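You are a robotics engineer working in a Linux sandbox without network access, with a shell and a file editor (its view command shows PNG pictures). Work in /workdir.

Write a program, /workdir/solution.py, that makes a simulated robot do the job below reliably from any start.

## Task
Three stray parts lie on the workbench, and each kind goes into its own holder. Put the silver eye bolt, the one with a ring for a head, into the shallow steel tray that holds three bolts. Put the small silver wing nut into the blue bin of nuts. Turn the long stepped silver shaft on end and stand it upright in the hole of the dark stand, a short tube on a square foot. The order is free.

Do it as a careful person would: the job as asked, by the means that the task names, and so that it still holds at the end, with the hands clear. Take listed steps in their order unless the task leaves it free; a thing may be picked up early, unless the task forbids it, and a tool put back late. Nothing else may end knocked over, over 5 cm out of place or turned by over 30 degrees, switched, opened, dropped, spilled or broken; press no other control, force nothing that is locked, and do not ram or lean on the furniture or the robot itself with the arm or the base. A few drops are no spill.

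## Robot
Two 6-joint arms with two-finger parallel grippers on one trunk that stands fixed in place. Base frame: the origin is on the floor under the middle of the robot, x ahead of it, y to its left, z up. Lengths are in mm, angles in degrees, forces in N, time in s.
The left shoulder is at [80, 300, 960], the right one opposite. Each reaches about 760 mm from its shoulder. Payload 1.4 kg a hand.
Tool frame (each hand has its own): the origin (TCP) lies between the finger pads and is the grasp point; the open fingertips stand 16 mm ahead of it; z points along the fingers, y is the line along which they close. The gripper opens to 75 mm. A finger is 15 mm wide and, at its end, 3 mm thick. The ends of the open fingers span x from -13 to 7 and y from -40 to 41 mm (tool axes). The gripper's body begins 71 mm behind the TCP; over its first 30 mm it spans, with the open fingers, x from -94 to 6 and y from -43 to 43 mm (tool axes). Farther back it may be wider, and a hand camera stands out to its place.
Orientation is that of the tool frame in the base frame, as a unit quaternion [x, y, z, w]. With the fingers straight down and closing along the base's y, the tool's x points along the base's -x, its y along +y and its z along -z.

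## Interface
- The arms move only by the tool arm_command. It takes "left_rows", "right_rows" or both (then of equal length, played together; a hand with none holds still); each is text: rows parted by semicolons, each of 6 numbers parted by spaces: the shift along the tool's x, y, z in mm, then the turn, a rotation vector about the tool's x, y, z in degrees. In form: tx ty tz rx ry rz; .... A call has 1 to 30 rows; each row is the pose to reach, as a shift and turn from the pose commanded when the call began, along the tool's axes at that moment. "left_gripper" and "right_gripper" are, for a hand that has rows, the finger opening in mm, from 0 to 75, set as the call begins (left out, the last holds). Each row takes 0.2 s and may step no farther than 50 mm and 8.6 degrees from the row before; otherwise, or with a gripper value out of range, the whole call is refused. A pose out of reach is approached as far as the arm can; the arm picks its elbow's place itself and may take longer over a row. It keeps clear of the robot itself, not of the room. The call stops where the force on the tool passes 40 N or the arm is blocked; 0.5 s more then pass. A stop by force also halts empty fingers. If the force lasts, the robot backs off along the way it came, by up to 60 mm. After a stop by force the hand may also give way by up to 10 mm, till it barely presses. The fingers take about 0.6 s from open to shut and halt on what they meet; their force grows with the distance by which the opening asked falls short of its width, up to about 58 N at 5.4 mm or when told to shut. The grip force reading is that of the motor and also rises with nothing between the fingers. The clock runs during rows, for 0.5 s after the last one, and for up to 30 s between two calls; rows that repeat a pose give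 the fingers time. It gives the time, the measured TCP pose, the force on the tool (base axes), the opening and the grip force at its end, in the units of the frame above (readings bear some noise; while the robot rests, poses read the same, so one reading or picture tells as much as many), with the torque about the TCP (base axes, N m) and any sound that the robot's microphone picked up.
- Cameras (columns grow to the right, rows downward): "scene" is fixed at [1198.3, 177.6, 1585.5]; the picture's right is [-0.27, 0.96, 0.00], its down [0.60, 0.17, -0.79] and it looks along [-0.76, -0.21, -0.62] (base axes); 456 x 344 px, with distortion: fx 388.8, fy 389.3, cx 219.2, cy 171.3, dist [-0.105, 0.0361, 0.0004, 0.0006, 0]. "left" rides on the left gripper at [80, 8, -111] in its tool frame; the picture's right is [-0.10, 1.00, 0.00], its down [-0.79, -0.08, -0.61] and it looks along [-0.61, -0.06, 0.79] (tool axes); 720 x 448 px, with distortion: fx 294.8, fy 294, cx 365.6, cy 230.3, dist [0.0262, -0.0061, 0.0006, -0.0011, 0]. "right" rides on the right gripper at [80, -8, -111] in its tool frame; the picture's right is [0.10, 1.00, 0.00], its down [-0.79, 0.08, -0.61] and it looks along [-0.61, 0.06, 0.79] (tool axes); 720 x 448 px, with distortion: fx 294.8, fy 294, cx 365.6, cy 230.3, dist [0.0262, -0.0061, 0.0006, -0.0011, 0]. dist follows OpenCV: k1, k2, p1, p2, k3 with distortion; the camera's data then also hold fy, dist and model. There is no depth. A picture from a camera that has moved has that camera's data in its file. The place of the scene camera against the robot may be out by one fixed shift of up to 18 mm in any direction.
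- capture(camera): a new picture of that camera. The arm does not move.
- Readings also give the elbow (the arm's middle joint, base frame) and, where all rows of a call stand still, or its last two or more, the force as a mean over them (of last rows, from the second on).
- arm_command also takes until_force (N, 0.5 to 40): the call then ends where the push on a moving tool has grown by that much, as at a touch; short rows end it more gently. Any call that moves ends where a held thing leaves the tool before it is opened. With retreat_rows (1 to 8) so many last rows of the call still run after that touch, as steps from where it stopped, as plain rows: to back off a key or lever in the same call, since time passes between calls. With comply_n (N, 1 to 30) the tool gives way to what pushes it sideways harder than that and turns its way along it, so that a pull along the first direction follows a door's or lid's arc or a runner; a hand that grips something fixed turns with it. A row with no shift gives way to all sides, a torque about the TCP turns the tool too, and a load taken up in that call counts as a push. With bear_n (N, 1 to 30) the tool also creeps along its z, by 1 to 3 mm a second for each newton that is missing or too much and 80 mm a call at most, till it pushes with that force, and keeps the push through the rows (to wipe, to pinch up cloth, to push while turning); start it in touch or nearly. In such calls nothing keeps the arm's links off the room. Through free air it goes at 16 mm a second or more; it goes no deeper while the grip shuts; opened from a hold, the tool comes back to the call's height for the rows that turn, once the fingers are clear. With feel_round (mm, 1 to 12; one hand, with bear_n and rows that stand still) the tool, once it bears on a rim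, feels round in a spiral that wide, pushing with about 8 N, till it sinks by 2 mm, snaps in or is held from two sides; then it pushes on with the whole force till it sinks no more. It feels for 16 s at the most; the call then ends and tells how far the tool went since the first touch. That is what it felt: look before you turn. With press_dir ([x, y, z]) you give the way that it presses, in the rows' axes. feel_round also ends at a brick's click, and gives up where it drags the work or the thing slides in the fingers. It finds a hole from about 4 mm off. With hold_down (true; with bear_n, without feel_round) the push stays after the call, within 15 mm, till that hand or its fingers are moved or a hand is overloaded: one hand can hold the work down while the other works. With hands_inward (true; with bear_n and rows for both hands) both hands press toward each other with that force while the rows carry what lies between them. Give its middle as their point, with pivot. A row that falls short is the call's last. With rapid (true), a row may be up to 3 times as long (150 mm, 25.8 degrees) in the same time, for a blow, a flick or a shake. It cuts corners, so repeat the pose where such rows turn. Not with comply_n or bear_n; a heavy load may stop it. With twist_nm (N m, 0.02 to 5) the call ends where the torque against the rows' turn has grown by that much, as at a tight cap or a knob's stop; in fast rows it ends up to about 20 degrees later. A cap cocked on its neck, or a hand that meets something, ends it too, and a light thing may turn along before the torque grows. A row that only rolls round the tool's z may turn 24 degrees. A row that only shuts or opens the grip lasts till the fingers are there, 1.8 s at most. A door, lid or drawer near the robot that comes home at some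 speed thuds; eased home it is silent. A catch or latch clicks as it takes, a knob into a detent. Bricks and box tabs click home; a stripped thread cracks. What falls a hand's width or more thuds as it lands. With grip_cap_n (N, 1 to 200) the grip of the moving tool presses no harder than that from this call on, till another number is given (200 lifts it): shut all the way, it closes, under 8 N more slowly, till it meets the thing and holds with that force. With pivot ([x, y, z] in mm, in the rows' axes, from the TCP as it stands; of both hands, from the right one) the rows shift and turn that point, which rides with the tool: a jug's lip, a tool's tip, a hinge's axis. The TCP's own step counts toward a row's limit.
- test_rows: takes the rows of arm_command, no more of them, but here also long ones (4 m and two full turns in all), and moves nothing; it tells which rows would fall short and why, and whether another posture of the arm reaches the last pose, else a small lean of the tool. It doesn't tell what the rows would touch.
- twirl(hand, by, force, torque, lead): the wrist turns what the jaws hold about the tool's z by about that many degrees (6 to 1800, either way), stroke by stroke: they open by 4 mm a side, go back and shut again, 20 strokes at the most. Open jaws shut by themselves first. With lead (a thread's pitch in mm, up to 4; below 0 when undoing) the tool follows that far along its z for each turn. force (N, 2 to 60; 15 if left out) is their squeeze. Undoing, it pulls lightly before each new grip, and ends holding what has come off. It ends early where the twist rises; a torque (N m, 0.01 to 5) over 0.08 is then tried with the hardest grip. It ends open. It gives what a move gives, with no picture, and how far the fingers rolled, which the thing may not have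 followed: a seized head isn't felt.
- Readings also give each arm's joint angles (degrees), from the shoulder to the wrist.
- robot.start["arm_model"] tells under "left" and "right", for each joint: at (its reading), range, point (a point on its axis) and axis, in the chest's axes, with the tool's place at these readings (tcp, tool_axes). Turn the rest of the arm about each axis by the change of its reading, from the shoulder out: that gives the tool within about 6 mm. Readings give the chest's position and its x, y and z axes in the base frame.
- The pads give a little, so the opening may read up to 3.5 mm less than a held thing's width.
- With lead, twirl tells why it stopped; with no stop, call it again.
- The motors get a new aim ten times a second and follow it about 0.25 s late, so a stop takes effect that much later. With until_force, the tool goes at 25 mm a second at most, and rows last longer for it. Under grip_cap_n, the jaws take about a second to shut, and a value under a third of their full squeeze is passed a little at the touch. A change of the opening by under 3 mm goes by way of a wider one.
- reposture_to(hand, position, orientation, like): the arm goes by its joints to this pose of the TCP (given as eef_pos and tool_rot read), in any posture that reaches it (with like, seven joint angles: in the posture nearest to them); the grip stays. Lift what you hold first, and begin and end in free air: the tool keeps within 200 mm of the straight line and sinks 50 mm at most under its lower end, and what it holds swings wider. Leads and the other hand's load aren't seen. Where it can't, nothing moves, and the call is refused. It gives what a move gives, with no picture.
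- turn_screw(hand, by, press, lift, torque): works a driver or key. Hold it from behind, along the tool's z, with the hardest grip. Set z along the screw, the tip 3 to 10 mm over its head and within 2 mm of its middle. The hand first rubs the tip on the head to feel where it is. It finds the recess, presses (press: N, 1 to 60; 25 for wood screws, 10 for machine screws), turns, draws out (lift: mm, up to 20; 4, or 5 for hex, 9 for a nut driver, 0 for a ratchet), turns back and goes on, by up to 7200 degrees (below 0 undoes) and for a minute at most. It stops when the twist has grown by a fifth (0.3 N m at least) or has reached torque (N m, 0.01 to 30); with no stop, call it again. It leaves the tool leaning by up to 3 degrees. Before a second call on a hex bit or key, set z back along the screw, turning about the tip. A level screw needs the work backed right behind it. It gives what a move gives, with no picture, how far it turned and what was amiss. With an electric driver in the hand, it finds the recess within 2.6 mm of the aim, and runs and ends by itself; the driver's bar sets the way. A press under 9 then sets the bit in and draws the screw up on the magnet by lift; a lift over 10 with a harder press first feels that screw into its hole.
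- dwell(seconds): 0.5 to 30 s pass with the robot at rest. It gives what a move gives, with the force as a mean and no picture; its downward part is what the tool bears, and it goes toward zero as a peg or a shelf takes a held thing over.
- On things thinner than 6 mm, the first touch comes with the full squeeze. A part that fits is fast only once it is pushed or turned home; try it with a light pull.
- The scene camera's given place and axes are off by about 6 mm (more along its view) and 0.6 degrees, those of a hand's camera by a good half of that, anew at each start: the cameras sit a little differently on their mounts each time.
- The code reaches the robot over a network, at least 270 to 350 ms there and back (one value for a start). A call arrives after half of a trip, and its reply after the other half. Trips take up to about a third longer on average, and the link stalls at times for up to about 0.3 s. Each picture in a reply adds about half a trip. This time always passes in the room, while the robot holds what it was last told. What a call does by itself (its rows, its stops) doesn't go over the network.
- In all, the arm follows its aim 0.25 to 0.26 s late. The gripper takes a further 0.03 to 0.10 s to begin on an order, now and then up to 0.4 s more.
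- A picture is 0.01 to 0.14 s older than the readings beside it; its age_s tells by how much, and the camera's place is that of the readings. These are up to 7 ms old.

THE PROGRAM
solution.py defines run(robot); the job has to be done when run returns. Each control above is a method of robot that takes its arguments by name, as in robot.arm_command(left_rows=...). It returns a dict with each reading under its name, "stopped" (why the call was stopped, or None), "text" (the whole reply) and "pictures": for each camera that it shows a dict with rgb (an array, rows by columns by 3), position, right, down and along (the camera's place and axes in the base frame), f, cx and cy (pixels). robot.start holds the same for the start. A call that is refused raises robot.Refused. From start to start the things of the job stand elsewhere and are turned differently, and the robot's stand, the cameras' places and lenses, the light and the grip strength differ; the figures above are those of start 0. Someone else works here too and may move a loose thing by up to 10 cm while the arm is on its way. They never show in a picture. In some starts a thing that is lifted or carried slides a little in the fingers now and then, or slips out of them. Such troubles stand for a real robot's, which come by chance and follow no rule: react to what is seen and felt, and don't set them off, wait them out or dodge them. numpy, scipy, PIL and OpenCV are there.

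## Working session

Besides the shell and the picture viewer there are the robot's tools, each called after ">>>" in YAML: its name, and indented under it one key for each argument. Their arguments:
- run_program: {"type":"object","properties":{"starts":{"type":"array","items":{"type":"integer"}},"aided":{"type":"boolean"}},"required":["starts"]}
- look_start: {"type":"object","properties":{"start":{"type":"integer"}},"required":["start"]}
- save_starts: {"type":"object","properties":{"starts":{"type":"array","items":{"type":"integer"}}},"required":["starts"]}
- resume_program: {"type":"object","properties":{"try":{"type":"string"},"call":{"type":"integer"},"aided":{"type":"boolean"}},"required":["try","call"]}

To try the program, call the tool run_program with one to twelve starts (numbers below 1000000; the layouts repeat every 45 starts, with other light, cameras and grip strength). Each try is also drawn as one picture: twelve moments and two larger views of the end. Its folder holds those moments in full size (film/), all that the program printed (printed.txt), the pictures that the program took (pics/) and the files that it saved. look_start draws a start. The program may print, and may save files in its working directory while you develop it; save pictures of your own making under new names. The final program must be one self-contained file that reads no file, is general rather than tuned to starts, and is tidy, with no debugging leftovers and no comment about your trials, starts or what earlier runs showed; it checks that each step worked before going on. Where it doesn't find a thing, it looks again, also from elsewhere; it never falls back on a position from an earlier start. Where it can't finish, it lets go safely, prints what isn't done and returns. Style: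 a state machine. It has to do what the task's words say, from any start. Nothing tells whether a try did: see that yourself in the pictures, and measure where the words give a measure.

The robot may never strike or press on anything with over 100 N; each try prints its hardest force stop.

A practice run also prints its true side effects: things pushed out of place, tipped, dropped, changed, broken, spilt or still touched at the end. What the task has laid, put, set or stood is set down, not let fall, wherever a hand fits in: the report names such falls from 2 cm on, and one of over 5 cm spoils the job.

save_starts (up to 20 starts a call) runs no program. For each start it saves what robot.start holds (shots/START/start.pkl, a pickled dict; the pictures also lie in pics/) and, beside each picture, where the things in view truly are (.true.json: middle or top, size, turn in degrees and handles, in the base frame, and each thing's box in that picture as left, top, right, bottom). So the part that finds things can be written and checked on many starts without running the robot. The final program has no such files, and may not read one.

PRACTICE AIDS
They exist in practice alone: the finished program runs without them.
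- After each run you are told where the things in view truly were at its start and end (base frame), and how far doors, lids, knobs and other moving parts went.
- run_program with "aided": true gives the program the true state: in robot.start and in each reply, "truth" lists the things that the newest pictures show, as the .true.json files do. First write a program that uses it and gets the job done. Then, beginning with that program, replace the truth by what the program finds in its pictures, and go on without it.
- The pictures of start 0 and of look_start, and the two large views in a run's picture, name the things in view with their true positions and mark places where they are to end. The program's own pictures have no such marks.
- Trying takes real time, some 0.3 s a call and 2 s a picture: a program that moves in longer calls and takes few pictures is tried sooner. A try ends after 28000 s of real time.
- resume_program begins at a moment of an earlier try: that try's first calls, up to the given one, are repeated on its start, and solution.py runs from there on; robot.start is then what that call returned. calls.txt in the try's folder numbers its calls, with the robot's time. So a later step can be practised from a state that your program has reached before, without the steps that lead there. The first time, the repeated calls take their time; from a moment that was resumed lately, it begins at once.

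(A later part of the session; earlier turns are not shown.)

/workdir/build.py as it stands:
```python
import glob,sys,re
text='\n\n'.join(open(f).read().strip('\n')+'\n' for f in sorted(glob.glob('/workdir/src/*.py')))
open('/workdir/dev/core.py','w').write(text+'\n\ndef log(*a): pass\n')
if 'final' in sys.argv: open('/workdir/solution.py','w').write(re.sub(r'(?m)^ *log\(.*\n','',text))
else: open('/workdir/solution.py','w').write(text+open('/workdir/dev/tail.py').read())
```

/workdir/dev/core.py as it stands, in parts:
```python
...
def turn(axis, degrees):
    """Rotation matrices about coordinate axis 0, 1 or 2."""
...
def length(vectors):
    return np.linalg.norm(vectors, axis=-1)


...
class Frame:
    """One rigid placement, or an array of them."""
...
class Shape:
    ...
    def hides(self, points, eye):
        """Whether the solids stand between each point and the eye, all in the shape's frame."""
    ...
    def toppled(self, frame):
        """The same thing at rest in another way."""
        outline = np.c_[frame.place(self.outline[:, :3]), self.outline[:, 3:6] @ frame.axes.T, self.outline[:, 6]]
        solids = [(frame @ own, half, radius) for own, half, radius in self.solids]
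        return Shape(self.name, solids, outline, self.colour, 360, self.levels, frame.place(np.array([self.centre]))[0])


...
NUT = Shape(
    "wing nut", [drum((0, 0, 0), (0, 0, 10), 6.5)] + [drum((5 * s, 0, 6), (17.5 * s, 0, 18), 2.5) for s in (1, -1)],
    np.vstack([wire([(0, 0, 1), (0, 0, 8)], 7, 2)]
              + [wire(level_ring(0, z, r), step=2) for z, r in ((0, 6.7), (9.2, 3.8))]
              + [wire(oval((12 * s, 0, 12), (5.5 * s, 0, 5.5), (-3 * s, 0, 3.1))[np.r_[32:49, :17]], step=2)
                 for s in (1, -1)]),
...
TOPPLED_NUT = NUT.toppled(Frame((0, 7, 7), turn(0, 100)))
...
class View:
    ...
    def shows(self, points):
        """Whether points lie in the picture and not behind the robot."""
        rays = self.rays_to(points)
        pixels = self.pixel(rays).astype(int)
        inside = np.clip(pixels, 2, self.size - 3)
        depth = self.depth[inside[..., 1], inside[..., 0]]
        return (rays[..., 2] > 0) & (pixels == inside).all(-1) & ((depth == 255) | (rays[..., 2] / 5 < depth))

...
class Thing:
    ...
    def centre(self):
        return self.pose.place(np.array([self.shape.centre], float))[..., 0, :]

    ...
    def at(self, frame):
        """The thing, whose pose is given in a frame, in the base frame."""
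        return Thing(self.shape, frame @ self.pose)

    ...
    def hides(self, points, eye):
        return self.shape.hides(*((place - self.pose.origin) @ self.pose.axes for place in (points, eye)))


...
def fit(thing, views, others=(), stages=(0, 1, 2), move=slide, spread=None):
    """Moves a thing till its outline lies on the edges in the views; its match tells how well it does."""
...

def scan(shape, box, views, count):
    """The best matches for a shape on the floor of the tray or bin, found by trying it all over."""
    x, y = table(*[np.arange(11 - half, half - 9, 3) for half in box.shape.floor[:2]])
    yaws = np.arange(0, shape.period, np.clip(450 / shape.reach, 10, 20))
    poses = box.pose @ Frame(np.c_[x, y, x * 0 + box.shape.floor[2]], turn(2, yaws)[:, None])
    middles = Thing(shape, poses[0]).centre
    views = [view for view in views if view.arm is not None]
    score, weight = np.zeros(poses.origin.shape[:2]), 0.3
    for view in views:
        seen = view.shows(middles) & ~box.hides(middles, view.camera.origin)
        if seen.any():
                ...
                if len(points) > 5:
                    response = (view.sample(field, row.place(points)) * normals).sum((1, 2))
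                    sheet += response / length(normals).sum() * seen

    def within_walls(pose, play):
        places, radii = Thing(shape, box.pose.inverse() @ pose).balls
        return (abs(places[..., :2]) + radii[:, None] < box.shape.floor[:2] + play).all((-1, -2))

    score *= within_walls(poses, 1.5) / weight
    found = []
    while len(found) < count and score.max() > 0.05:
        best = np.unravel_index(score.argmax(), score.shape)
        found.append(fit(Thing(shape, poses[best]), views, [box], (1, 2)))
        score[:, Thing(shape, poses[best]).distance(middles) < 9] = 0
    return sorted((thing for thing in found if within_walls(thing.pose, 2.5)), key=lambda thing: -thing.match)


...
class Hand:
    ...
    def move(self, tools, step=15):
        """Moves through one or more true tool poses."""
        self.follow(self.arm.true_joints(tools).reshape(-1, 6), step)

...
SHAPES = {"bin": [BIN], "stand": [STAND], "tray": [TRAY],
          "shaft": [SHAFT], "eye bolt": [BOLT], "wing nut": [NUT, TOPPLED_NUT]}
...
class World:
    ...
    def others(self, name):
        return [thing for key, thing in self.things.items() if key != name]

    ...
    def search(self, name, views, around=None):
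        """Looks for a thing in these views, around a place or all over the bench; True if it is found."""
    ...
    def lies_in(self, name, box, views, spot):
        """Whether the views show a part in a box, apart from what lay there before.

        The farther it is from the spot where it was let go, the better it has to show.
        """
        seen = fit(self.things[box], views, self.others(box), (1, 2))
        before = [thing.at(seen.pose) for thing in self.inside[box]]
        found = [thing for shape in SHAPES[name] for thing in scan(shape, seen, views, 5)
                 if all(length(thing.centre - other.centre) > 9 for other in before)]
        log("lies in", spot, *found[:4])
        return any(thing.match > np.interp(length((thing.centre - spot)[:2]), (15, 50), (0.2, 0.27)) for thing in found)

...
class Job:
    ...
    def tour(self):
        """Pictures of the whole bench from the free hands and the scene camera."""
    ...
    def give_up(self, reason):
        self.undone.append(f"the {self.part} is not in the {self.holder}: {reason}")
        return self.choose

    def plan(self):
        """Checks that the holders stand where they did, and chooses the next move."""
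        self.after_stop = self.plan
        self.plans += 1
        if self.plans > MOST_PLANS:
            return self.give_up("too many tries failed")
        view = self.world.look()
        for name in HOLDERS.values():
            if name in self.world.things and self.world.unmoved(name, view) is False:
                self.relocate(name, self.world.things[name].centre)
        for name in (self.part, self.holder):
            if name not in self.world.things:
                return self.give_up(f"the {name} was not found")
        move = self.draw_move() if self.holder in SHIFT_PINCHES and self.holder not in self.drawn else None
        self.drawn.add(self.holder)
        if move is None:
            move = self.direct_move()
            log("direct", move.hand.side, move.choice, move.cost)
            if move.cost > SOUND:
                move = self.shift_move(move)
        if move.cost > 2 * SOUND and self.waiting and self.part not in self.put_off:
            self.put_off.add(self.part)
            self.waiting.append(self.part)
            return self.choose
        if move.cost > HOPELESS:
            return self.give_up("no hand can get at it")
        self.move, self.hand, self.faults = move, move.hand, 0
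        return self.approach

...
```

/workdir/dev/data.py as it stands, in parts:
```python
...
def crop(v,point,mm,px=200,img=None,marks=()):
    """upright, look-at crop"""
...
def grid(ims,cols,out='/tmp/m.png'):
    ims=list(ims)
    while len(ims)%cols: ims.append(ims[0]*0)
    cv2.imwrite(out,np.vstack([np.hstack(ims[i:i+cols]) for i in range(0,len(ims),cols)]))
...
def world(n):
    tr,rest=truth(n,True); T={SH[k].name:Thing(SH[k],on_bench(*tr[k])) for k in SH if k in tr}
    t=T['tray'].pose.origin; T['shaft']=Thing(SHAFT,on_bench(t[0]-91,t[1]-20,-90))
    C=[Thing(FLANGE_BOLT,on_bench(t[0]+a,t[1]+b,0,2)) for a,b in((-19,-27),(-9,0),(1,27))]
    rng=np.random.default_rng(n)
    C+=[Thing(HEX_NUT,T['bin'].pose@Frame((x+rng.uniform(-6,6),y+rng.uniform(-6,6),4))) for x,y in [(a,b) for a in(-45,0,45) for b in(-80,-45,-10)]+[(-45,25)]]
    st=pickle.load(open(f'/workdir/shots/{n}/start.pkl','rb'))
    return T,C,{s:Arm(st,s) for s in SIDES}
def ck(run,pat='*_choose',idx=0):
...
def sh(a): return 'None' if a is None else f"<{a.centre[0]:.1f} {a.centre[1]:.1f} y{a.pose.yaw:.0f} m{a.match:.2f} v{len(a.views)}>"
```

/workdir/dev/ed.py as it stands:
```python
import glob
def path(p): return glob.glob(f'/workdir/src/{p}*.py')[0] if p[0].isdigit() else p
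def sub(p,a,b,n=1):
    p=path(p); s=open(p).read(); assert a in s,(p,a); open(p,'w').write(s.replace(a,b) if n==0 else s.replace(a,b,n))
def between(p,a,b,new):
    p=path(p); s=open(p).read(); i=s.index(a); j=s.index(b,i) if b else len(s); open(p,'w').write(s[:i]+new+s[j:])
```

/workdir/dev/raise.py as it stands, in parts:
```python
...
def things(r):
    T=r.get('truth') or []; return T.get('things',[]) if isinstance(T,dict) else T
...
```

```bash
cd /workdir && dev/py - <<'E'
from data import *
j=ck('028_start74','*_choose',2)
V=[v for v in j.world.views if v.arm is not None]
print(len(V))
box=j.world.things['bin']; print(sh(box))
P=np.array([721,-184,872.])
ims=[]
idx=[i for i,v in enumerate(V) if length(v.camera.origin-P)<330 and v.arm.side=='right'][-11:]
for i in idx:
    v=V[i]; print(i,v.camera.origin,v.tied,v.shows(P[None]),box.hides(P[None],v.camera.origin))
    ims.append(crop(v,P,110,240))
grid(ims,4)
E
```

```text
30
<703.5 -211.0 y-111 m0.42 v8>
14 [ 510.4 -149.5  970. ] True [False] [False]
15 [ 563.4 -150.5 1009.6] False [False] [False]
16 [ 625.7 -280.7 1085.7] True [ True] [False]
17 [ 606.   -95.3 1112.6] False [ True] [False]
18 [ 490.8 -243.2 1021.3] True [ True] [False]
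20 [ 477.6  -18.4 1003.6] True [ True] [ True]
21 [ 635.8 -286.9 1137.8] True [ True] [False]
```

View /tmp/m.png

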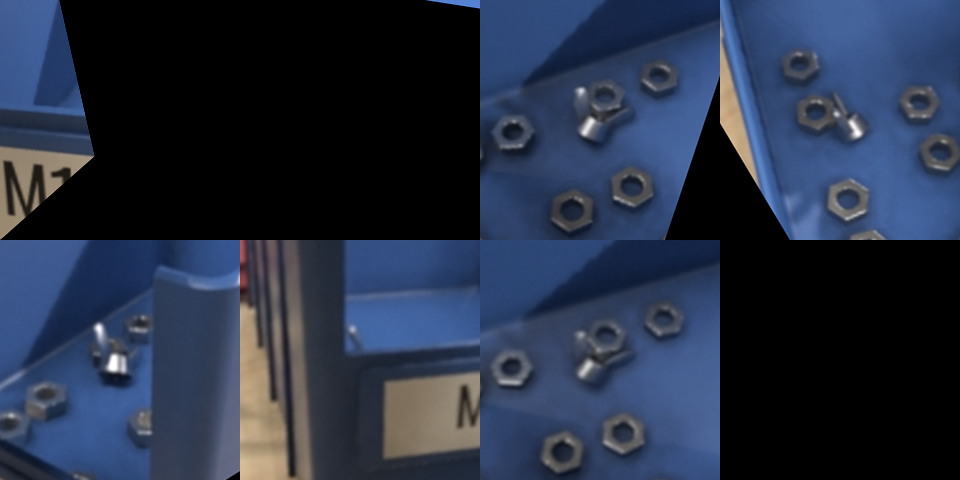

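```bash
cd /workdir && dev/py - <<'E'
from data import *
import core
j=ck('028_start74','*_choose',2)
V=[v for v in j.world.views if v.arm is not None]
box=j.world.things['bin']
print([ (i,np.round(v.camera.origin)) for i,v in enumerate(V)][13:21])
views=V[16:19]
seen=fit(box,views,j.world.others('bin'),(1,2)); print(sh(seen))
print([sh(t.at(seen.pose)) for t in j.world.inside['bin']])
for name,s in dict(up=NUT,top=TOPPLED_NUT,t55=NUT.toppled(Frame((0,4,6),turn(0,55))),t70=NUT.toppled(Frame((0,5,8),turn(0,75)@turn(1,25)))).items():
  for k in (1,2,3):
    f=scan(s,seen,views[:k],16); print(name,k,[(i,sh(t)) for i,t in enumerate(f) if length(t.centre[:2]-(721,-184))<16])
E
```

```text
[(13, array([ 626.,  147., 1053.])), (14, array([ 510., -150.,  970.])), (15, array([ 563., -150., 1010.])), (16, array([ 626., -281., 1086.])), (17, array([ 606.,  -95., 1113.])), (18, array([ 491., -243., 1021.])), (19, array([ 519.,  -43., 1112.])), (20, array([ 478.,  -18., 1004.]))]
<705.5 -212.1 y-111 m0.49 v3>
['<681.5 -208.4 y-111 m0.00 v0>', '<759.5 -186.9 y-114 m0.00 v0>', '<688.8 -161.9 y-112 m0.00 v0>', '<730.9 -176.8 y-113 m0.00 v0>', '<661.1 -234.5 y-111 m0.00 v0>', '<707.0 -218.4 y-111 m0.00 v0>', '<703.5 -253.7 y-115 m0.00 v0>', '<639.8 -225.3 y-108 m0.00 v0>', '<665.4 -154.3 y-109 m0.00 v0>', '<787.4 -267.8 y-104 m0.00 v0>']
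up 1 [(7, '<716.9 -184.2 y-47 m0.21 v1>')]
up 2 [(6, '<731.8 -176.7 y7 m0.17 v2>')]
up 3 [(6, '<716.7 -184.5 y-45 m0.17 v3>')]
top 1 [(5, '<731.5 -179.1 y-11 m0.21 v1>'), (6, '<718.7 -184.4 y135 m0.20 v1>')]
top 2 [(3, '<731.8 -178.6 y-12 m0.19 v2>')]
top 3 [(5, '<732.0 -178.1 y-12 m0.18 v3>')]
t55 1 [(0, '<717.6 -186.6 y100 m0.22 v1>')]
t55 2 [(3, '<731.3 -178.3 y-29 m0.18 v2>'), (6, '<713.9 -189.8 y1 m0.16 v2>')]
t55 3 [(2, '<711.5 -184.2 y-152 m0.18 v3>')]
t70 1 [(0, '<714.9 -185.9 y101 m0.26 v1>'), (5, '<731.8 -181.5 y-40 m0.20 v1>')]
t70 2 [(2, '<714.7 -185.3 y95 m0.19 v2>'), (8, '<725.6 -176.6 y-146 m0.16 v2>')]
t70 3 [(2, '<714.3 -184.3 y89 m0.18 v3>')]
```

```bash
cd /workdir && dev/py - <<'E'
from ed import *
sub('70','''        for name in (self.part, self.holder):
            if name not in self.world.things:
                return self.give_up(f"the {name} was not found")
''','''        for name in (self.part, self.holder):
            if name not in self.world.things and not self.world.search(name, self.tour()):
                return self.give_up(f"the {name} was not found")
''')
sub('70','"""Checks that the holders stand where they did, and chooses the next move."""','"""Checks that the holders stand where they did, looks again for what is missing and chooses the next move."""')
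sub('40','''def scan(shape, box, views, count):
    """The best matches for a shape on the floor of the tray or bin, found by trying it all over."""
''','''def scan(shape, box, views, count, known=()):
    """The best matches for a shape on the floor of the tray or bin, apart from the things known to lie there."""
''')
sub('40','''    score *= within_walls(poses, 1.5) / weight
''','''    def unknown(places):
        return np.all([length(places - thing.centre) > 9 for thing in known], 0)

    score *= within_walls(poses, 1.5) * unknown(middles) / weight
''')
sub('40','''    return sorted((thing for thing in found if within_walls(thing.pose, 2.5)), key=lambda thing: -thing.match)
''','''    found = [thing for thing in found if within_walls(thing.pose, 2.5) and unknown(thing.centre)]
    return sorted(found, key=lambda thing: -thing.match)
''')
sub('65','''        found = [thing for shape in SHAPES[name] for thing in scan(shape, seen, views, 5)
                 if all(length(thing.centre - other.centre) > 9 for other in before)]
''','''        found = [thing for shape in SHAPES[name] for thing in scan(shape, seen, views, 5, before)]
''')
E
python build.py; cat > /tmp/t.py <<'E'
from data import *
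import core
core.log=lambda *a: print('  ',*[sh(x) if isinstance(x,Thing) else x for x in a]) if a[0] in('lies in','found','search') else None
j=ck('028_start74','*_choose',2); k=ck('028_start74','090_check_box',0)
V=[v for v in j.world.views if v.arm is not None]
for n in (1,2,3): print(j.world.lies_in('wing nut','bin',V[16:16+n],k.spot))
j=ck('028_start71','*_choose',1)
print(sh(j.world.things['stand']), len(j.world.views))
for i,v in enumerate(j.world.views): print(i,v.arm and v.arm.side,np.round(v.camera.origin),end='; ')
views=j.world.views[23:32]
print(j.world.search('eye bolt',views))
E
dev/py /tmp/t.py 2>&1 || (cp /tmp/t.py dev/t.py; dev/py dev/t.py)
```

```text
   lies in [ 703.  -184.3  878. ] <620.5 -183.6 y-108 m0.24 v1> <618.8 -157.3 y45 m0.24 v1> <606.3 -189.8 y45 m0.23 v1> <619.9 -135.4 y72 m0.22 v1>
True
   lies in [ 703.  -184.3  878. ] <593.2 -209.5 y-113 m0.23 v2> <613.8 -157.3 y-109 m0.21 v2> <606.2 -176.1 y-115 m0.20 v2> <636.6 -191.0 y-90 m0.19 v2>
False
   lies in [ 703.  -184.3  878. ] <593.3 -209.5 y-113 m0.22 v2> <613.8 -157.3 y-109 m0.21 v2> <606.3 -175.8 y-114 m0.20 v2> <677.7 -267.8 y-16 m0.16 v1>
False
<765.5 70.8 y51 m0.48 v3> 33
0 left [ 318.  308. 1134.]; 1 left [ 326.  191. 1131.]; 2 left [ 420.  103. 1144.]; 3 left [ 488.  339. 1156.]; 4 right [ 308. -305. 1128.]; 5 right [ 322. -190. 1124.]; 6 right [ 418.  -98. 1141.]; 7 right [ 492. -347. 1151.]; 8 None [ 993. -257. 1750.]; 9 None [ 993. -257. 1750.]; 10 left [410.  -3. 992.]; 11 left [430.  36. 988.]; 12 left [ 636.  142. 1038.]; 13 None [ 993. -257. 1750.]; 14 None [ 993. -257. 1750.]; 15 left [464.  55. 982.]; 16 None [ 993. -257. 1750.]; 17 left [ 483.  134. 1069.]; 18 left [ 451. -132. 1024.]; 19 left [ 662.  230. 1049.]; 20 left [ 318.  307. 1134.]; 21 left [ 328.  192. 1131.];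 22 left [ 419.  104. 1144.]; 23 left [ 488.  340. 1155.]; 24 right [ 305. -309. 1128.]; 25 right [ 324. -193. 1123.]; 26 right [ 419.  -99. 1137.]; 27 right [ 491. -345. 1152.]; 28 None [ 993. -257. 1750.]; 29 None [ 993. -257. 1750.]; 30 None [ 993. -257. 1750.]; 31 left [ 607.  232. 1086.]; 32 left [ 517.  -54. 1045.];    found <620.7 31.3 y18 m0.42 v8> 0.70139384 <620.6 31.4 y18 m0.42 v8> 0.48544365
   search eye bolt <620.7 31.3 y18 m0.42 v8>
True
```

```bash
cd /workdir && ls && cat dev/config.py && wc -l src/*.py solution.py && cat build.py && cat dev/tail.py
```

```text
build.py
dev
pics
runs
shots
solution.py
src
start0
view1.py
view2.py
CAP=650
    20 src/00_head.py
    88 src/10_geometry.py
   165 src/20_arm.py
   154 src/25_shapes.py
   251 src/30_views.py
   288 src/40_things.py
   368 src/50_plan.py
   153 src/60_motion.py
   115 src/65_world.py
   625 src/70_job.py
  2295 solution.py
  4522 total
import glob,sys,re
text='\n\n'.join(open(f).read().strip('\n')+'\n' for f in sorted(glob.glob('/workdir/src/*.py')))
open('/workdir/dev/core.py','w').write(text+'\n\ndef log(*a): pass\n')
if 'final' in sys.argv: open('/workdir/solution.py','w').write(re.sub(r'(?m)^ *log\(.*\n','',text))
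else: open('/workdir/solution.py','w').write(text+open('/workdir/dev/tail.py').read())


import sys, os, io, pickle, traceback; sys.path.insert(0,'/workdir/dev')
from proxy import Proxy
CONFIG={}; exec(open('/workdir/dev/config.py').read(),CONFIG)
def show(a):
    if isinstance(a,Thing): return f"<{a.centre[0]:.1f} {a.centre[1]:.1f} {a.centre[2]:.0f} y{a.pose.yaw:.0f} m{a.match:.2f} v{len(a.views)}>"
    if isinstance(a,(float,np.floating)): return f"{a:.2f}"
    return a
def named():
    G=globals(); d={k:v for k,v in G.items() if isinstance(v,(Shape,Pinch)) or (isinstance(v,type) and v.__module__==Job.__module__)}
    d.update({'P:'+k:v for k,v in PINCHES.items()}); d['PROXY']=PROXY; return d
def checkpoint(job,state):
    ids={id(v):k for k,v in named().items()}; os.makedirs('ck',exist_ok=True)
    big={id(getattr(v,a)):a for v in job.world.views+job.world.calibration.views for a in ('rgb','depth','wood')}
    class P(pickle.Pickler):
        def persistent_id(s,o):
            if id(o) in big:
                f=os.path.abspath(f'ck/a{id(o)}.npz')
                if not os.path.exists(f): np.savez_compressed(f,o)
                return f
            return ids.get(id(o))
    with open(f'ck/{PROXY.count():03d}_{state}.pkl','wb') as f: P(f).dump((job,state))
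def restore(path):
    d=named()
    class U(pickle.Unpickler):
        def persistent_load(s,k): return np.load(k)['arr_0'] if k.startswith('/') else d[k]
    return U(open(path,'rb')).load()
def log(*a):
    PROXY.note('>',*map(show,a))
    if a[0]=='STATE':
        if PROXY.count()>CONFIG.get('CAP',420): PROXY.note('> CAP'); raise KeyboardInterrupt
        if a[1]==CONFIG.get('STOP') and PROXY.count()>PROXY.base: raise KeyboardInterrupt
        if a[1] not in('survey','rise'): checkpoint(JOB,a[1])
    if 'hook' in CONFIG: CONFIG['hook'](globals(),*a)
def run(robot):
    global PROXY,JOB
    PROXY=Proxy(robot)
    try:
        if CONFIG.get('RESUME'):
            PROXY.base=int(os.path.basename(CONFIG['RESUME'])[:3]); JOB,state=restore(CONFIG['RESUME']); JOB.rise=getattr(JOB,CONFIG.get('STATE') or state)
            for h in JOB.hands: h.reply=robot.start
        else:
            JOB=Job(PROXY)
            if CONFIG.get('ORDER'): JOB.waiting=list(CONFIG['ORDER'])
        if 'before' in CONFIG: CONFIG['before'](globals())
        JOB.run()
    except KeyboardInterrupt: pass
    except Exception: PROXY.note(traceback.format_exc()); raise
    finally: PROXY.save()
```

```bash
cd /workdir && cat src/00_head.py src/60_motion.py src/65_world.py
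```

```text
"""Puts an eye bolt into its tray, a wing nut into its bin and a shaft into its stand.

Every picture is registered on the grain of the bench top. That gives the true place of its
camera and, picture by picture, calibrates the arms. Things are found by fitting their shapes to
the pictures, moves are planned against those shapes, and a state machine (class Job) leads each
part from the search to the final check. Lengths are in mm and angles in degrees.
"""
import copy
from dataclasses import dataclass, replace
from functools import cached_property, lru_cache

import cv2
import numpy as np
from scipy.optimize import least_squares
from scipy.spatial.transform import Rotation

BENCH = 860.0
AREA = (440, 900, -480, 480)
UP = np.array([0.0, 0.0, 1.0])
SIDES = ("left", "right")
# ---------------------------------------------------------------- moving

class Stopped(Exception):
    """A move was refused or ended early."""


class Hand:
    """Drives one soft arm along joint paths, leading it by what a load pulls it down."""

    STIFFNESS = np.radians([80, 80, 80, 10, 10, 10]) * 1000
    FRICTION = np.array([0.25, 0.7, -0.5, -0.45, -0.35, 0.33])
    MOST_SAG, LEAST_ELBOW = 65, 6

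    def __init__(self, robot, side):
        self.robot, self.side = robot, side
        self.arm = Arm(robot.start, side)
        self.reply = robot.start
        self.command = self.arm.read(self.reply)
        self.goal = self.q
        self.trim = np.zeros(6)
        self.held, self.weight = None, 0.0

    @property
    def q(self):
        return self.arm.joints(self.arm.read(self.reply))

    @property
    def tool(self):
        return self.arm.true_tool(self.q)

    @property
    def width(self):
        return self.reply[self.side + "_gripper_width"]

    @property
    def balls(self):
        return self.arm.balls(self.tool, self.width)

    def sag(self, q):
        """Degrees by which each joint gives way to the load."""
        if not self.weight:
            return 0.0
        load = Frame(self.held.centre)
        moved = self.arm.tool(q[..., None, :] + 0.01 * np.eye(6)) @ load
        drop = (self.arm.tool(q) @ load).origin[..., 2:] - moved.origin[..., 2]
        return self.weight * drop / np.radians(0.01) / self.STIFFNESS

    def within_limits(self, q):
        q = with_elbow(q, np.maximum(q[..., 2:3], self.LEAST_ELBOW))
        return np.clip(q, self.arm.limits[:, 0] + 0.5, self.arm.limits[:, 1] - 0.5)

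    def play(self, aims, opening=None):
        """Aims at joint vectors in turn: as rows, or one by one where the load's sag would count as a block."""
        aims = self.within_limits(aims)
        poses = self.arm.tool(aims)
        sags = length(self.arm.tool(aims + self.sag(aims)).origin - poses.origin)
        count = np.argmax(np.r_[sags > self.MOST_SAG, True])
        for first in range(0, count, 30):
            self.send_rows(poses[first:min(first + 30, count)], opening)
        for pose in poses[count:]:
            if length(self.command.change_to(pose)) > 0.01:
                self.send_pose(pose)

    def send_rows(self, poses, opening):
        rows = self.command.inverse() @ poses
        text = "; ".join(" ".join(f"{value:.3f}" for value in row) for row in np.c_[rows.origin, spin_of(rows.axes)])
        grip = {} if opening is None else {self.side + "_gripper": float(opening)}
        self.send(self.robot.arm_command, poses[-1], **{self.side + "_rows": text}, **grip)
        if "out of reach" in self.reply["text"]:
            self.send_pose(poses[-1])

    def send_pose(self, pose):
        self.send(self.robot.reposture_to, pose, hand=self.side, position=pose.origin.tolist(),
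                  orientation=Rotation.from_matrix(pose.axes).as_quat().tolist(),
                  like=list(self.reply[self.side + "_joint angles"]))

    def send(self, control, command, **arguments):
        try:
            self.reply = control(**arguments)
        except self.robot.Refused as refusal:
            raise Stopped(refusal) from refusal
        self.command = command
        if self.reply["stopped"]:
            raise Stopped(self.reply["stopped"])

    def spaced(self, corners, step):
        """Joint vectors along straight joint moves through the corners, one for each row."""
        rows = []
        for first, second in zip(corners, corners[1:]):
            tools = self.arm.tool(np.linspace(first, second, 9))
            change = tools[:-1].change_to(tools[1:])
            count = 8 * max(length(change[:, :3]).max() / step, length(change[:, 3:]).max() / min(7, step / 3))
            rows.extend(np.linspace(first, second, int(count) + 2)[1:])
        return np.array(rows)

    def aim(self, q):
        return q + self.trim - self.sag(q)

    def follow(self, path, step=35, opening=None):
        """Moves through joint vectors, about step mm a row."""
        aims = self.spaced([self.arm.joints(self.command), *self.aim(self.spaced([self.goal, *path], step))], step + 5)
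        self.goal = path[-1]
        self.play(np.vstack([aims, aims[-1]]), opening)

    def move(self, tools, step=15):
        """Moves through one or more true tool poses."""
        self.follow(self.arm.true_joints(tools).reshape(-1, 6), step)

    def miss(self):
        """Shift and turn from the tool's pose to its goal."""
        return self.arm.tool(self.q).change_to(self.arm.tool(self.goal))

    def steady(self):
        """Waits a moment while the tool reads far above its goal."""
        for _ in range(3):
            if self.miss()[2] > -20:
                break
            self.fingers(None)

    def correct(self, gain=0.8, share=(1, 1, 1, 0.5, 0.5, 0.5)):
        """Aims further beyond the goal by what the tool misses it."""
        miss = np.clip(self.miss() * share, -20, 20)
        self.trim += gain * (self.arm.joints(self.arm.tool(self.q).nudged(miss)) - self.q)

    def settle(self, tolerance=1.2, tries=4):
        for _ in range(tries):
            if length(self.miss() * (1, 1, 0.4, 0.7, 0.7, 0.7)) < tolerance:
                break
            self.correct()
            self.play(np.tile(self.aim(self.goal), (2, 1)))

    def tremble(self):
        """A dying tremor about the aim, which frees the joints from their friction."""
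        self.play(self.aim(self.goal) + np.outer((2.2, -1.9, 1.5, -1.1, 0.6, 0, 0), self.FRICTION))

    def fingers(self, opening):
        self.play(np.tile(self.arm.joints(self.command), (5, 1)), opening)

    def bear(self, weight):
        """Takes up a load's weight or gives it off, without leaving the place."""
        self.weight = weight
        self.follow([self.goal], 20)

    def relax(self):
        """Makes the present pose the goal, so that the arm presses on nothing."""
        self.trim = np.zeros(6)
        self.goal = self.q
        self.follow([self.goal])

    def resume(self):
        """Takes up the present pose anew after a stop, which leaves the robot's own aim unknown."""
        self.trim, self.goal = np.zeros(6), self.q
        self.send_pose(self.arm.tool(self.within_limits(self.aim(self.goal))))
# ---------------------------------------------------------------- what is where

SHAPES = {"bin": [BIN], "stand": [STAND], "tray": [TRAY],
          "shaft": [SHAFT], "eye bolt": [BOLT], "wing nut": [NUT, TOPPLED_NUT]}
NEARBY = 220


def apart(first, second):
    """How far two fits of a thing differ, in mm; a turn counts by what it shifts halfway to the thing's end."""
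    turned = abs((first.pose.yaw - second.pose.yaw + 45) % 90 - 45)
    return length(first.centre - second.centre) + 0.5 * first.shape.reach * np.radians(turned)


class World:
    """Takes the pictures and keeps track of the things in them."""

    def __init__(self, robot, hands):
        self.robot, self.hands = robot, hands
        picture = robot.start["pictures"]["scene"]
        scene = View(picture, camera_frame(picture), robot_balls=[hand.balls for hand in hands])
        self.calibration = Calibration([hand.arm for hand in hands], scene)
        self.things, self.inside = {}, {"tray": [], "bin": []}
        self.lost, self.found_in = {}, {}
        self.views, self.bench = [], None

    def look(self, hand=None, calibrate=True):
        """A new picture from a hand or else from the scene camera."""
        name = hand.side if hand else "scene"
        picture = self.robot.capture(camera=name)["pictures"][name]
        balls = [each.balls for each in self.hands]
        if hand:
            view = View(picture, hand.tool @ hand.arm.seat(), hand.arm, hand.q, balls)
            if calibrate:
                self.calibration.add(view, hand.width > OPEN - 1)
        else:
            view = View(picture, self.calibration.scene.camera, robot_balls=balls)
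        self.views.append(view)
        for old in self.views:
            if not old.tied:
                old.camera = old.arm.true_tool(old.q) @ old.arm.seat() if old.arm else self.calibration.scene.camera
        return view

    def keep(self, name, thing):
        """Notes a thing's place, and the scene camera's last picture to compare later ones with."""
        self.things[name] = thing
        self.found_in[name] = [view for view in self.views if view.arm is None][-1]
        self.lost.pop(name, None)

    def lose(self, name):
        """Forgets a thing's place, but not how high it reaches."""
        middles, radii = self.things.pop(name, Thing(SHAPES[name][0], on_bench(0, 0, 0))).balls
        self.lost[name] = (middles[:, 2] + radii).max()

    def others(self, name):
        return [thing for key, thing in self.things.items() if key != name]

    def obstacles(self, without=None, moved=None):
        """All things with what lies in them, one left out by name or one at another place."""
        things = {**self.things, **({moved.shape.name: moved} if moved else {})}
        inside = [thing.at(things[box].pose) for box in self.inside if box in things for thing in self.inside[box]]
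        return [thing for name, thing in things.items() if name != without] + inside

    def search(self, name, views, around=None):
        """Looks for a thing in these views, around a place or all over the bench; True if it is found."""
        area = SEARCHED if around is None else np.repeat(around[:2], 2) + (-NEARBY, NEARBY, -NEARBY, NEARBY)
        thing = find(SHAPES[name], views, self.others(name), area, self.bench)
        log("search", name, thing)
        if thing is not None:
            self.keep(name, thing)
        return thing is not None

    def refit(self, name, *more):
        thing = self.things[name]
        views = sorted({*thing.views, *more}, key=lambda view: length(view.camera.origin - thing.centre))
        self.things[name] = fit(thing, views[:5], self.others(name), (1, 2))

    def confirm(self, name, view):
        """Whether a hand's view shows a thing at its known place; None if it does not show that place."""
        if contour(self.things[name], view, self.others(name))[2] < 0.4:
            return None
        self.refit(name)
        known = self.things[name]
        fits = [fit(known, [view], self.others(name), stages) for stages in ((0, 1, 2), (1, 2))]
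        seen = max(fits, key=lambda thing: thing.match)
        log("confirm", name, known, seen, apart(known, seen))
        if seen.match < 0.8 * known.shape.least_match or apart(known, seen) > 6:
            return False
        self.refit(name, view)
        return True

    def unmoved(self, name, view):
        """Whether the scene camera shows a holder just as it did when that was found; None if it is hidden."""
        before, now = (fit(self.things[name], [each], self.others(name)) for each in (self.found_in[name], view))
        log("unmoved", name, before, now, apart(before, now))
        return now.match > 0.6 * before.match and apart(before, now) < 8 if before.views and now.views else None

    def in_place(self, name, view):
        """Whether a thing is where it was, by a hand's view or, for a holder, the scene camera; None if hidden."""
        verdict = self.unmoved(name, self.look()) if name in HOLDERS.values() else None
        return self.confirm(name, view) if verdict is None else verdict

    def lies_in(self, name, box, views, spot):
        """Whether the views show a part in a box, apart from what lay there before.

        The farther it is from the spot where it was let go, the better it has to show.
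        """
        seen = fit(self.things[box], views, self.others(box), (1, 2))
        before = [thing.at(seen.pose) for thing in self.inside[box]]
        found = [thing for shape in SHAPES[name] for thing in scan(shape, seen, views, 5, before)]
        log("lies in", spot, *found[:4])
        return any(thing.match > np.interp(length((thing.centre - spot)[:2]), (15, 50), (0.2, 0.27)) for thing in found)

    def list_contents(self, name):
        box = self.things[name]
        self.inside[name] = [thing.at(box.pose.inverse()) for thing in contents(box, box.views)]
```

```bash
cd /workdir && sed -n 1,330p src/70_job.py
```

```text
# ---------------------------------------------------------------- the job

SURVEY = ((440, 300, 32, 0), (440, 130, 34, 0), (540, 140, 42, -70), (560, 260, 42, 80))
PARKED = (380, 330, 25, 0)
MOST_PLANS, MOST_FAULTS, MOST_STOPS = 9, 5, 15
DRAW, DRAW_TURN = 33, 19
HANGING_MATCH = 0.16


@dataclass(eq=False)
class Move:
    """One use of a hand: its grip on a thing, then the place in the holder or the shift over the bench."""
    choice: np.ndarray
    cost: float
    hand: Hand
    pinch: Pinch
    name: str
    to_holder: bool = False

    @property
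    def at_full_reach(self):
        """Whether the stand is so far that the shaft must be gripped no deeper than planned."""
        return self.to_holder and self.name == "shaft" and seating(self.choice[REST])[2] > 4


class Job:
    """The state machine: each state is a method that returns the next state.

    A part goes through plan, approach, grasp and lift, and then through carry, lay and check_box
    or through raise_shaft, sight, align, insert, stand and check_stand. Where that is out of
    reach, drag or set_aside first bring the part or its bin to a better place.
    """

    def __init__(self, robot):
        self.hands = [Hand(robot, side) for side in SIDES]
        self.world = World(robot, self.hands)
        self.waiting, self.undone = ["eye bolt", "wing nut", "shaft"], []
        self.put_off, self.drawn = set(), set()
        self.part = self.holder = self.move = self.hand = None
        self.source = self.target = self.place = self.spot = self.way = None
        self.plans = self.faults = self.stops = 0
        self.sights, self.stations = [], []
        self.after_stop = self.survey

    def run(self):
        state = self.rise
        while state is not None:
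            log("STATE", state.__name__, self.part)
            try:
                state = state()
            except (Stopped, ArithmeticError, LookupError, ValueError, cv2.error) as reason:
                log("TROUBLE", traceback.format_exc())
                print(f"The step {state.__name__} broke off: {reason}")
                self.stops += 1
                if self.stops >= 2 * MOST_STOPS:
                    break
                state = self.recover if self.stops < MOST_STOPS else self.abandon
        self.undone += [f"the {part} is not in the {HOLDERS[part]}: too many steps broke off"
                        for part in [self.part, *self.waiting] if part]
        print("Not done: " + "; ".join(self.undone) if self.undone else "All three parts are in their holders.")

    # ------------------------------------------------------------ moving and looking

    def partner(self, hand):
        return self.hands[hand is self.hands[0]]

    def planner(self, hand, without=None, moved=None):
        """A planner for a hand, whose partner will be parked unless it holds something."""
        partner = self.partner(hand)
        balls = partner.arm.balls(partner.tool if partner.held else self.post(partner, *PARKED), OPEN)
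        floor = max([BENCH, *self.world.lost.values()])
        return Planner(hand.arm, self.world.obstacles(without, moved), balls, self.world.bench, floor)

    def post(self, hand, x, y, tilt, roll):
        """A pose high over the bench, given for the left hand and mirrored for the right."""
        mirror = 1 if hand.side == "left" else -1
        place = np.array([x, y * mirror, BENCH + 220])
        heading = np.degrees(np.arctan2(*(place - hand.arm.base)[1::-1]))
        return Frame(place, attitude(heading, tilt) @ turn(2, roll * mirror))

    def go(self, hand, tool, opening):
        widest = max(hand.width, opening or 0)
        path, clear = self.planner(hand).route(hand.goal, hand.arm.true_joints(tool), widest, hand.held)
        if not clear:
            raise Stopped(f"there is no clear way for the {hand.side} hand")
        hand.trim = np.zeros(6)
        hand.follow(path, 20 if hand.held else 35, opening)

    def park(self, hand):
        tool = self.post(hand, *PARKED)
        if length(hand.tool.origin - tool.origin) > 40:
            self.go(hand, tool, None if hand.held else OPEN)

    def travel(self, hand, tool, opening=None):
        if self.partner(hand).held is None:
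            self.park(self.partner(hand))
        self.go(hand, tool, opening)

    def back_off(self, hand, height=70):
        hand.move(self.planner(hand).way_out(hand.tool, hand.width, hand.held, height)[1:])

    def descend(self, hand, way):
        """Goes down a way in stages, settles over its end and touches down; gives by how much it stays too high."""
        rise = way.origin[1, 2] - way.origin[0, 2]
        near = way[0].nudged(way[0].change_to(way[1]) * 12 / rise) if rise > 12 else way[2]
        hand.move(way[-2:3:-1])
        hand.correct()
        hand.move(way[3:1:-1])
        hand.correct()
        hand.move(near, 10)
        hand.settle()
        log("near", hand.miss())
        for push in (2, 7, 13, 19):
            hand.move(raised(way[0], -push), 5)
            high = hand.tool.origin[2] - way.origin[0, 2]
            log("touch", push, high, hand.miss())
            if high < 1.5:
                break
        return high

    def release(self, opening):
        """Eases the grip first, so that the fingers flick nothing away."""
        self.hand.fingers(self.hand.width + 4)
        self.hand.held = None
        self.hand.fingers(opening)

    def holds(self):
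        return self.hand.held is not None and self.move.pinch.widths[0] < self.hand.width < self.move.pinch.widths[1]

    def peek(self, points, distance, slope, earlier=()):
        """A new view of some points, by whichever free hand gets the best one."""
        options = [(*self.planner(hand).viewpoint(hand.goal, points, distance, slope, earlier), hand)
                   for hand in self.hands if hand.held is None]
        tool, cost, hand = min(options, key=lambda option: option[1])
        log("peek", hand.side, tool.origin, cost)
        if cost > HOPELESS:
            return self.world.look()
        self.travel(hand, tool, OPEN)
        return self.world.look(hand)

    def inspect(self, thing, earlier=()):
        return self.peek(thing.balls[0][::4], 170 + thing.shape.reach, 60, earlier)

    def tour(self):
        """Pictures of the whole bench from the free hands and the scene camera."""
        views = []
        for hand in self.hands:
            if hand.held is None:
                for place in SURVEY:
                    self.travel(hand, self.post(hand, *place), OPEN)
                    views.append(self.world.look(hand))
                self.park(hand)
        return views + [self.world.look()]

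    def relocate(self, name, around, views=()):
        """Finds a thing that is not where it was, first nearby and then all over the bench; True if it is found."""
        self.world.lose(name)
        for hand in self.hands:
            if hand.held:
                self.park(hand)
        views = [*views, self.world.look()]
        ring = np.r_[around[:2], BENCH + 5] + level_ring(0, 0, 60)[::6]
        for attempt in range(3):
            views.append(self.peek(ring, 280, 60, views))
            if attempt and self.world.search(name, views, around):
                return True
        return self.world.search(name, self.tour())

    # ------------------------------------------------------------ choosing a move

    def direct_move(self):
        part, holder = self.world.things[self.part], self.world.things[self.holder]
        moves = [Move(*self.planner(hand, self.part).job(part, holder), hand, PINCHES[self.part], self.part, True)
                 for hand in self.hands]
        return min(moves, key=lambda move: move.cost)

    def shift_move(self, direct):
        """A move that brings the part to where a hand can take it to its holder, if that beats the direct move."""
        part, holder = self.world.things[self.part], self.world.things[self.holder]
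        planners = {hand: self.planner(hand, self.part) for hand in self.hands}
        ideals = {taker: taker.ideals(part, holder) for taker in planners.values()}
        ease = {taker: min(cost for grip, cost in ideals[taker]) for taker in ideals}
        best, least = direct, min(direct.cost - 1, 2 * HOPELESS)
        for taker in sorted(ideals, key=lambda taker: ease[taker] + length(part.centre - taker.arm.base) / 400):
            if ease[taker] < min(least, HOPELESS) and (best is direct or least > 1.5 * SOUND):
                moves = [Move(*planners[hand].shift(part, pinch, taker, ideals[taker]), hand, pinch, self.part)
                         for hand in self.hands for pinch in planners[hand].pinches(part)]
                move = min(moves, key=lambda move: move.cost)
                log("shift", taker.arm.side, ease[taker], move.hand.side, move.choice, move.cost)
                if move.cost < min(least, HOPELESS):
                    total = move.cost + taker.job(Thing(part.shape, slide(part.pose, move.choice[REST])), holder)[1]
                    best, least = (move, total) if total < least else (best, least)
        return best

    def draw_move(self):
        """A move that draws the holder a little nearer, where no hand can reach down into it; or None."""
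        part, box = self.world.things[self.part], self.world.things[self.holder]
        pinch = PINCHES[self.part]
        held = grip_poses(part, pinch, np.array(pinch.ideals[0], float))[1]

        def laying(hand, shift):
            there = Thing(box.shape, slide(box.pose, shift))
            return self.planner(hand, self.part, there).place(held, there)[1]

        now, hand = min(((laying(hand, np.zeros(3)), hand) for hand in self.hands), key=lambda pair: pair[0])
        if now < 5:
            return None
        toward = (hand.arm.base - box.centre) * (1, 1, 0)
        moves = []
        for shift in toward * DRAW / length(toward) + np.outer((-DRAW_TURN, 0, DRAW_TURN), UP):
            choice, cost, pinch = min(((*self.planner(hand, self.holder).draw(box, pinch, shift), pinch)
                                       for pinch in SHIFT_PINCHES[self.holder]), key=lambda option: option[1])
            moves.append(Move(choice, laying(hand, shift) + cost / 2 + abs(shift[2]) / 20, hand, pinch, self.holder))
        move = min(moves, key=lambda move: move.cost)
        log("draw", now, move.choice, move.cost)
        return move if move.cost + 2 < now else None

    # ------------------------------------------------------------ states: survey and plan

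    def rise(self):
        """Lifts both hands to where their cameras overlook the bench."""
        for hand in self.hands:
            hand.move(Frame(hand.tool.origin + (-40, 0, 110), hand.tool.axes @ turn(1, -6)), 35)
        return self.survey

    def survey(self):
        """Finds the parts, their holders, what lies in those, and the bench's free room."""
        views = self.tour()
        for name in SHAPES:
            if not self.world.search(name, views):
                self.relocate(name, np.reshape(AREA, (2, 2)).mean(1))
        for name in self.world.inside:
            if name in self.world.things:
                self.world.list_contents(name)
        self.world.bench = Bench(views, self.world.things.values())
        return self.choose

    def choose(self):
        """Turns to the next part."""
        self.part, self.plans = self.waiting.pop(0) if self.waiting else None, 0
        self.holder = HOLDERS.get(self.part)
        return self.plan if self.part else self.finish

    def give_up(self, reason):
        self.undone.append(f"the {self.part} is not in the {self.holder}: {reason}")
        return self.choose

    def plan(self):
        """Checks that the holders stand where they did, looks again for what is missing and chooses the next move."""
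        self.after_stop = self.plan
        self.plans += 1
        if self.plans > MOST_PLANS:
            return self.give_up("too many tries failed")
        view = self.world.look()
        for name in HOLDERS.values():
            if name in self.world.things and self.world.unmoved(name, view) is False:
                self.relocate(name, self.world.things[name].centre)
        for name in (self.part, self.holder):
            if name not in self.world.things and not self.world.search(name, self.tour()):
                return self.give_up(f"the {name} was not found")
        move = self.draw_move() if self.holder in SHIFT_PINCHES and self.holder not in self.drawn else None
        self.drawn.add(self.holder)
        if move is None:
            move = self.direct_move()
            log("direct", move.hand.side, move.choice, move.cost)
            if move.cost > SOUND:
                move = self.shift_move(move)
        if move.cost > 2 * SOUND and self.waiting and self.part not in self.put_off:
            self.put_off.add(self.part)
            self.waiting.append(self.part)
            return self.choose
        if move.cost > HOPELESS:
            return self.give_up("no hand can get at it")
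        self.move, self.hand, self.faults = move, move.hand, 0
        return self.approach

    # ------------------------------------------------------------ states: taking and shifting

    def way_to_grip(self):
        move = self.move
        tool, held = grip_poses(self.world.things[move.name], move.pinch, move.choice[GRIP])[:2]
        return self.planner(self.hand, move.name).way_out(tool, move.pinch.opening, None, 60), held

    def approach(self):
        """Hovers over the thing and makes sure that it still lies there, from elsewhere if it is hidden."""
        name = self.move.name
        self.travel(self.hand, self.way_to_grip()[0][-1], OPEN)
        view = self.world.look(self.hand)
        verdict = self.world.in_place(name, view)
        if verdict is None:
            view = self.inspect(self.world.things[name])
            verdict = self.world.confirm(name, view)
            self.travel(self.hand, self.way_to_grip()[0][-1], OPEN)
        if verdict is False:
            self.relocate(name, self.world.things[name].centre, [view])
            return self.plan
        return self.grasp

    def grasp(self):
        """Goes down on the thing and shuts the fingers; their width tells whether they hold it."""
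        hand, move = self.hand, self.move
        self.way, held = self.way_to_grip()
        self.source, self.spot = self.world.things[move.name].pose, self.world.things[move.name].centre
        self.after_stop = self.look_for
        hand.follow([hand.arm.true_joints(self.way[-1])], opening=move.pinch.opening)
        if self.descend(hand, self.way) < 5:
            if move.at_full_reach:
                hand.move(self.way[0], 5)
                hand.settle(0.8, 5)
                log("shallow", hand.miss())
            hand.fingers(0)
            hand.held = held
            log("width", hand.width)
            if self.holds():
                del self.world.things[move.name]
                self.place = move.choice[REST] if move.to_holder else None
                self.target = None if move.to_holder else slide(self.source, move.choice[REST])
                return self.drag if held.shape in (SHAFT, BIN) and not move.to_holder else self.lift
            self.release(move.pinch.opening)
        hand.move(self.way)
        return self.look_for

    def drag(self):
        """Slides the shaft or the bin over the bench to its better place."""
        hand = self.hand
        hand.bear(hand.held.shape.weight / 3)
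        hand.move(self.target @ hand.held.pose.inverse(), 5)
        for _ in range(6):
            hand.steady()
            log("drag", hand.miss())
```

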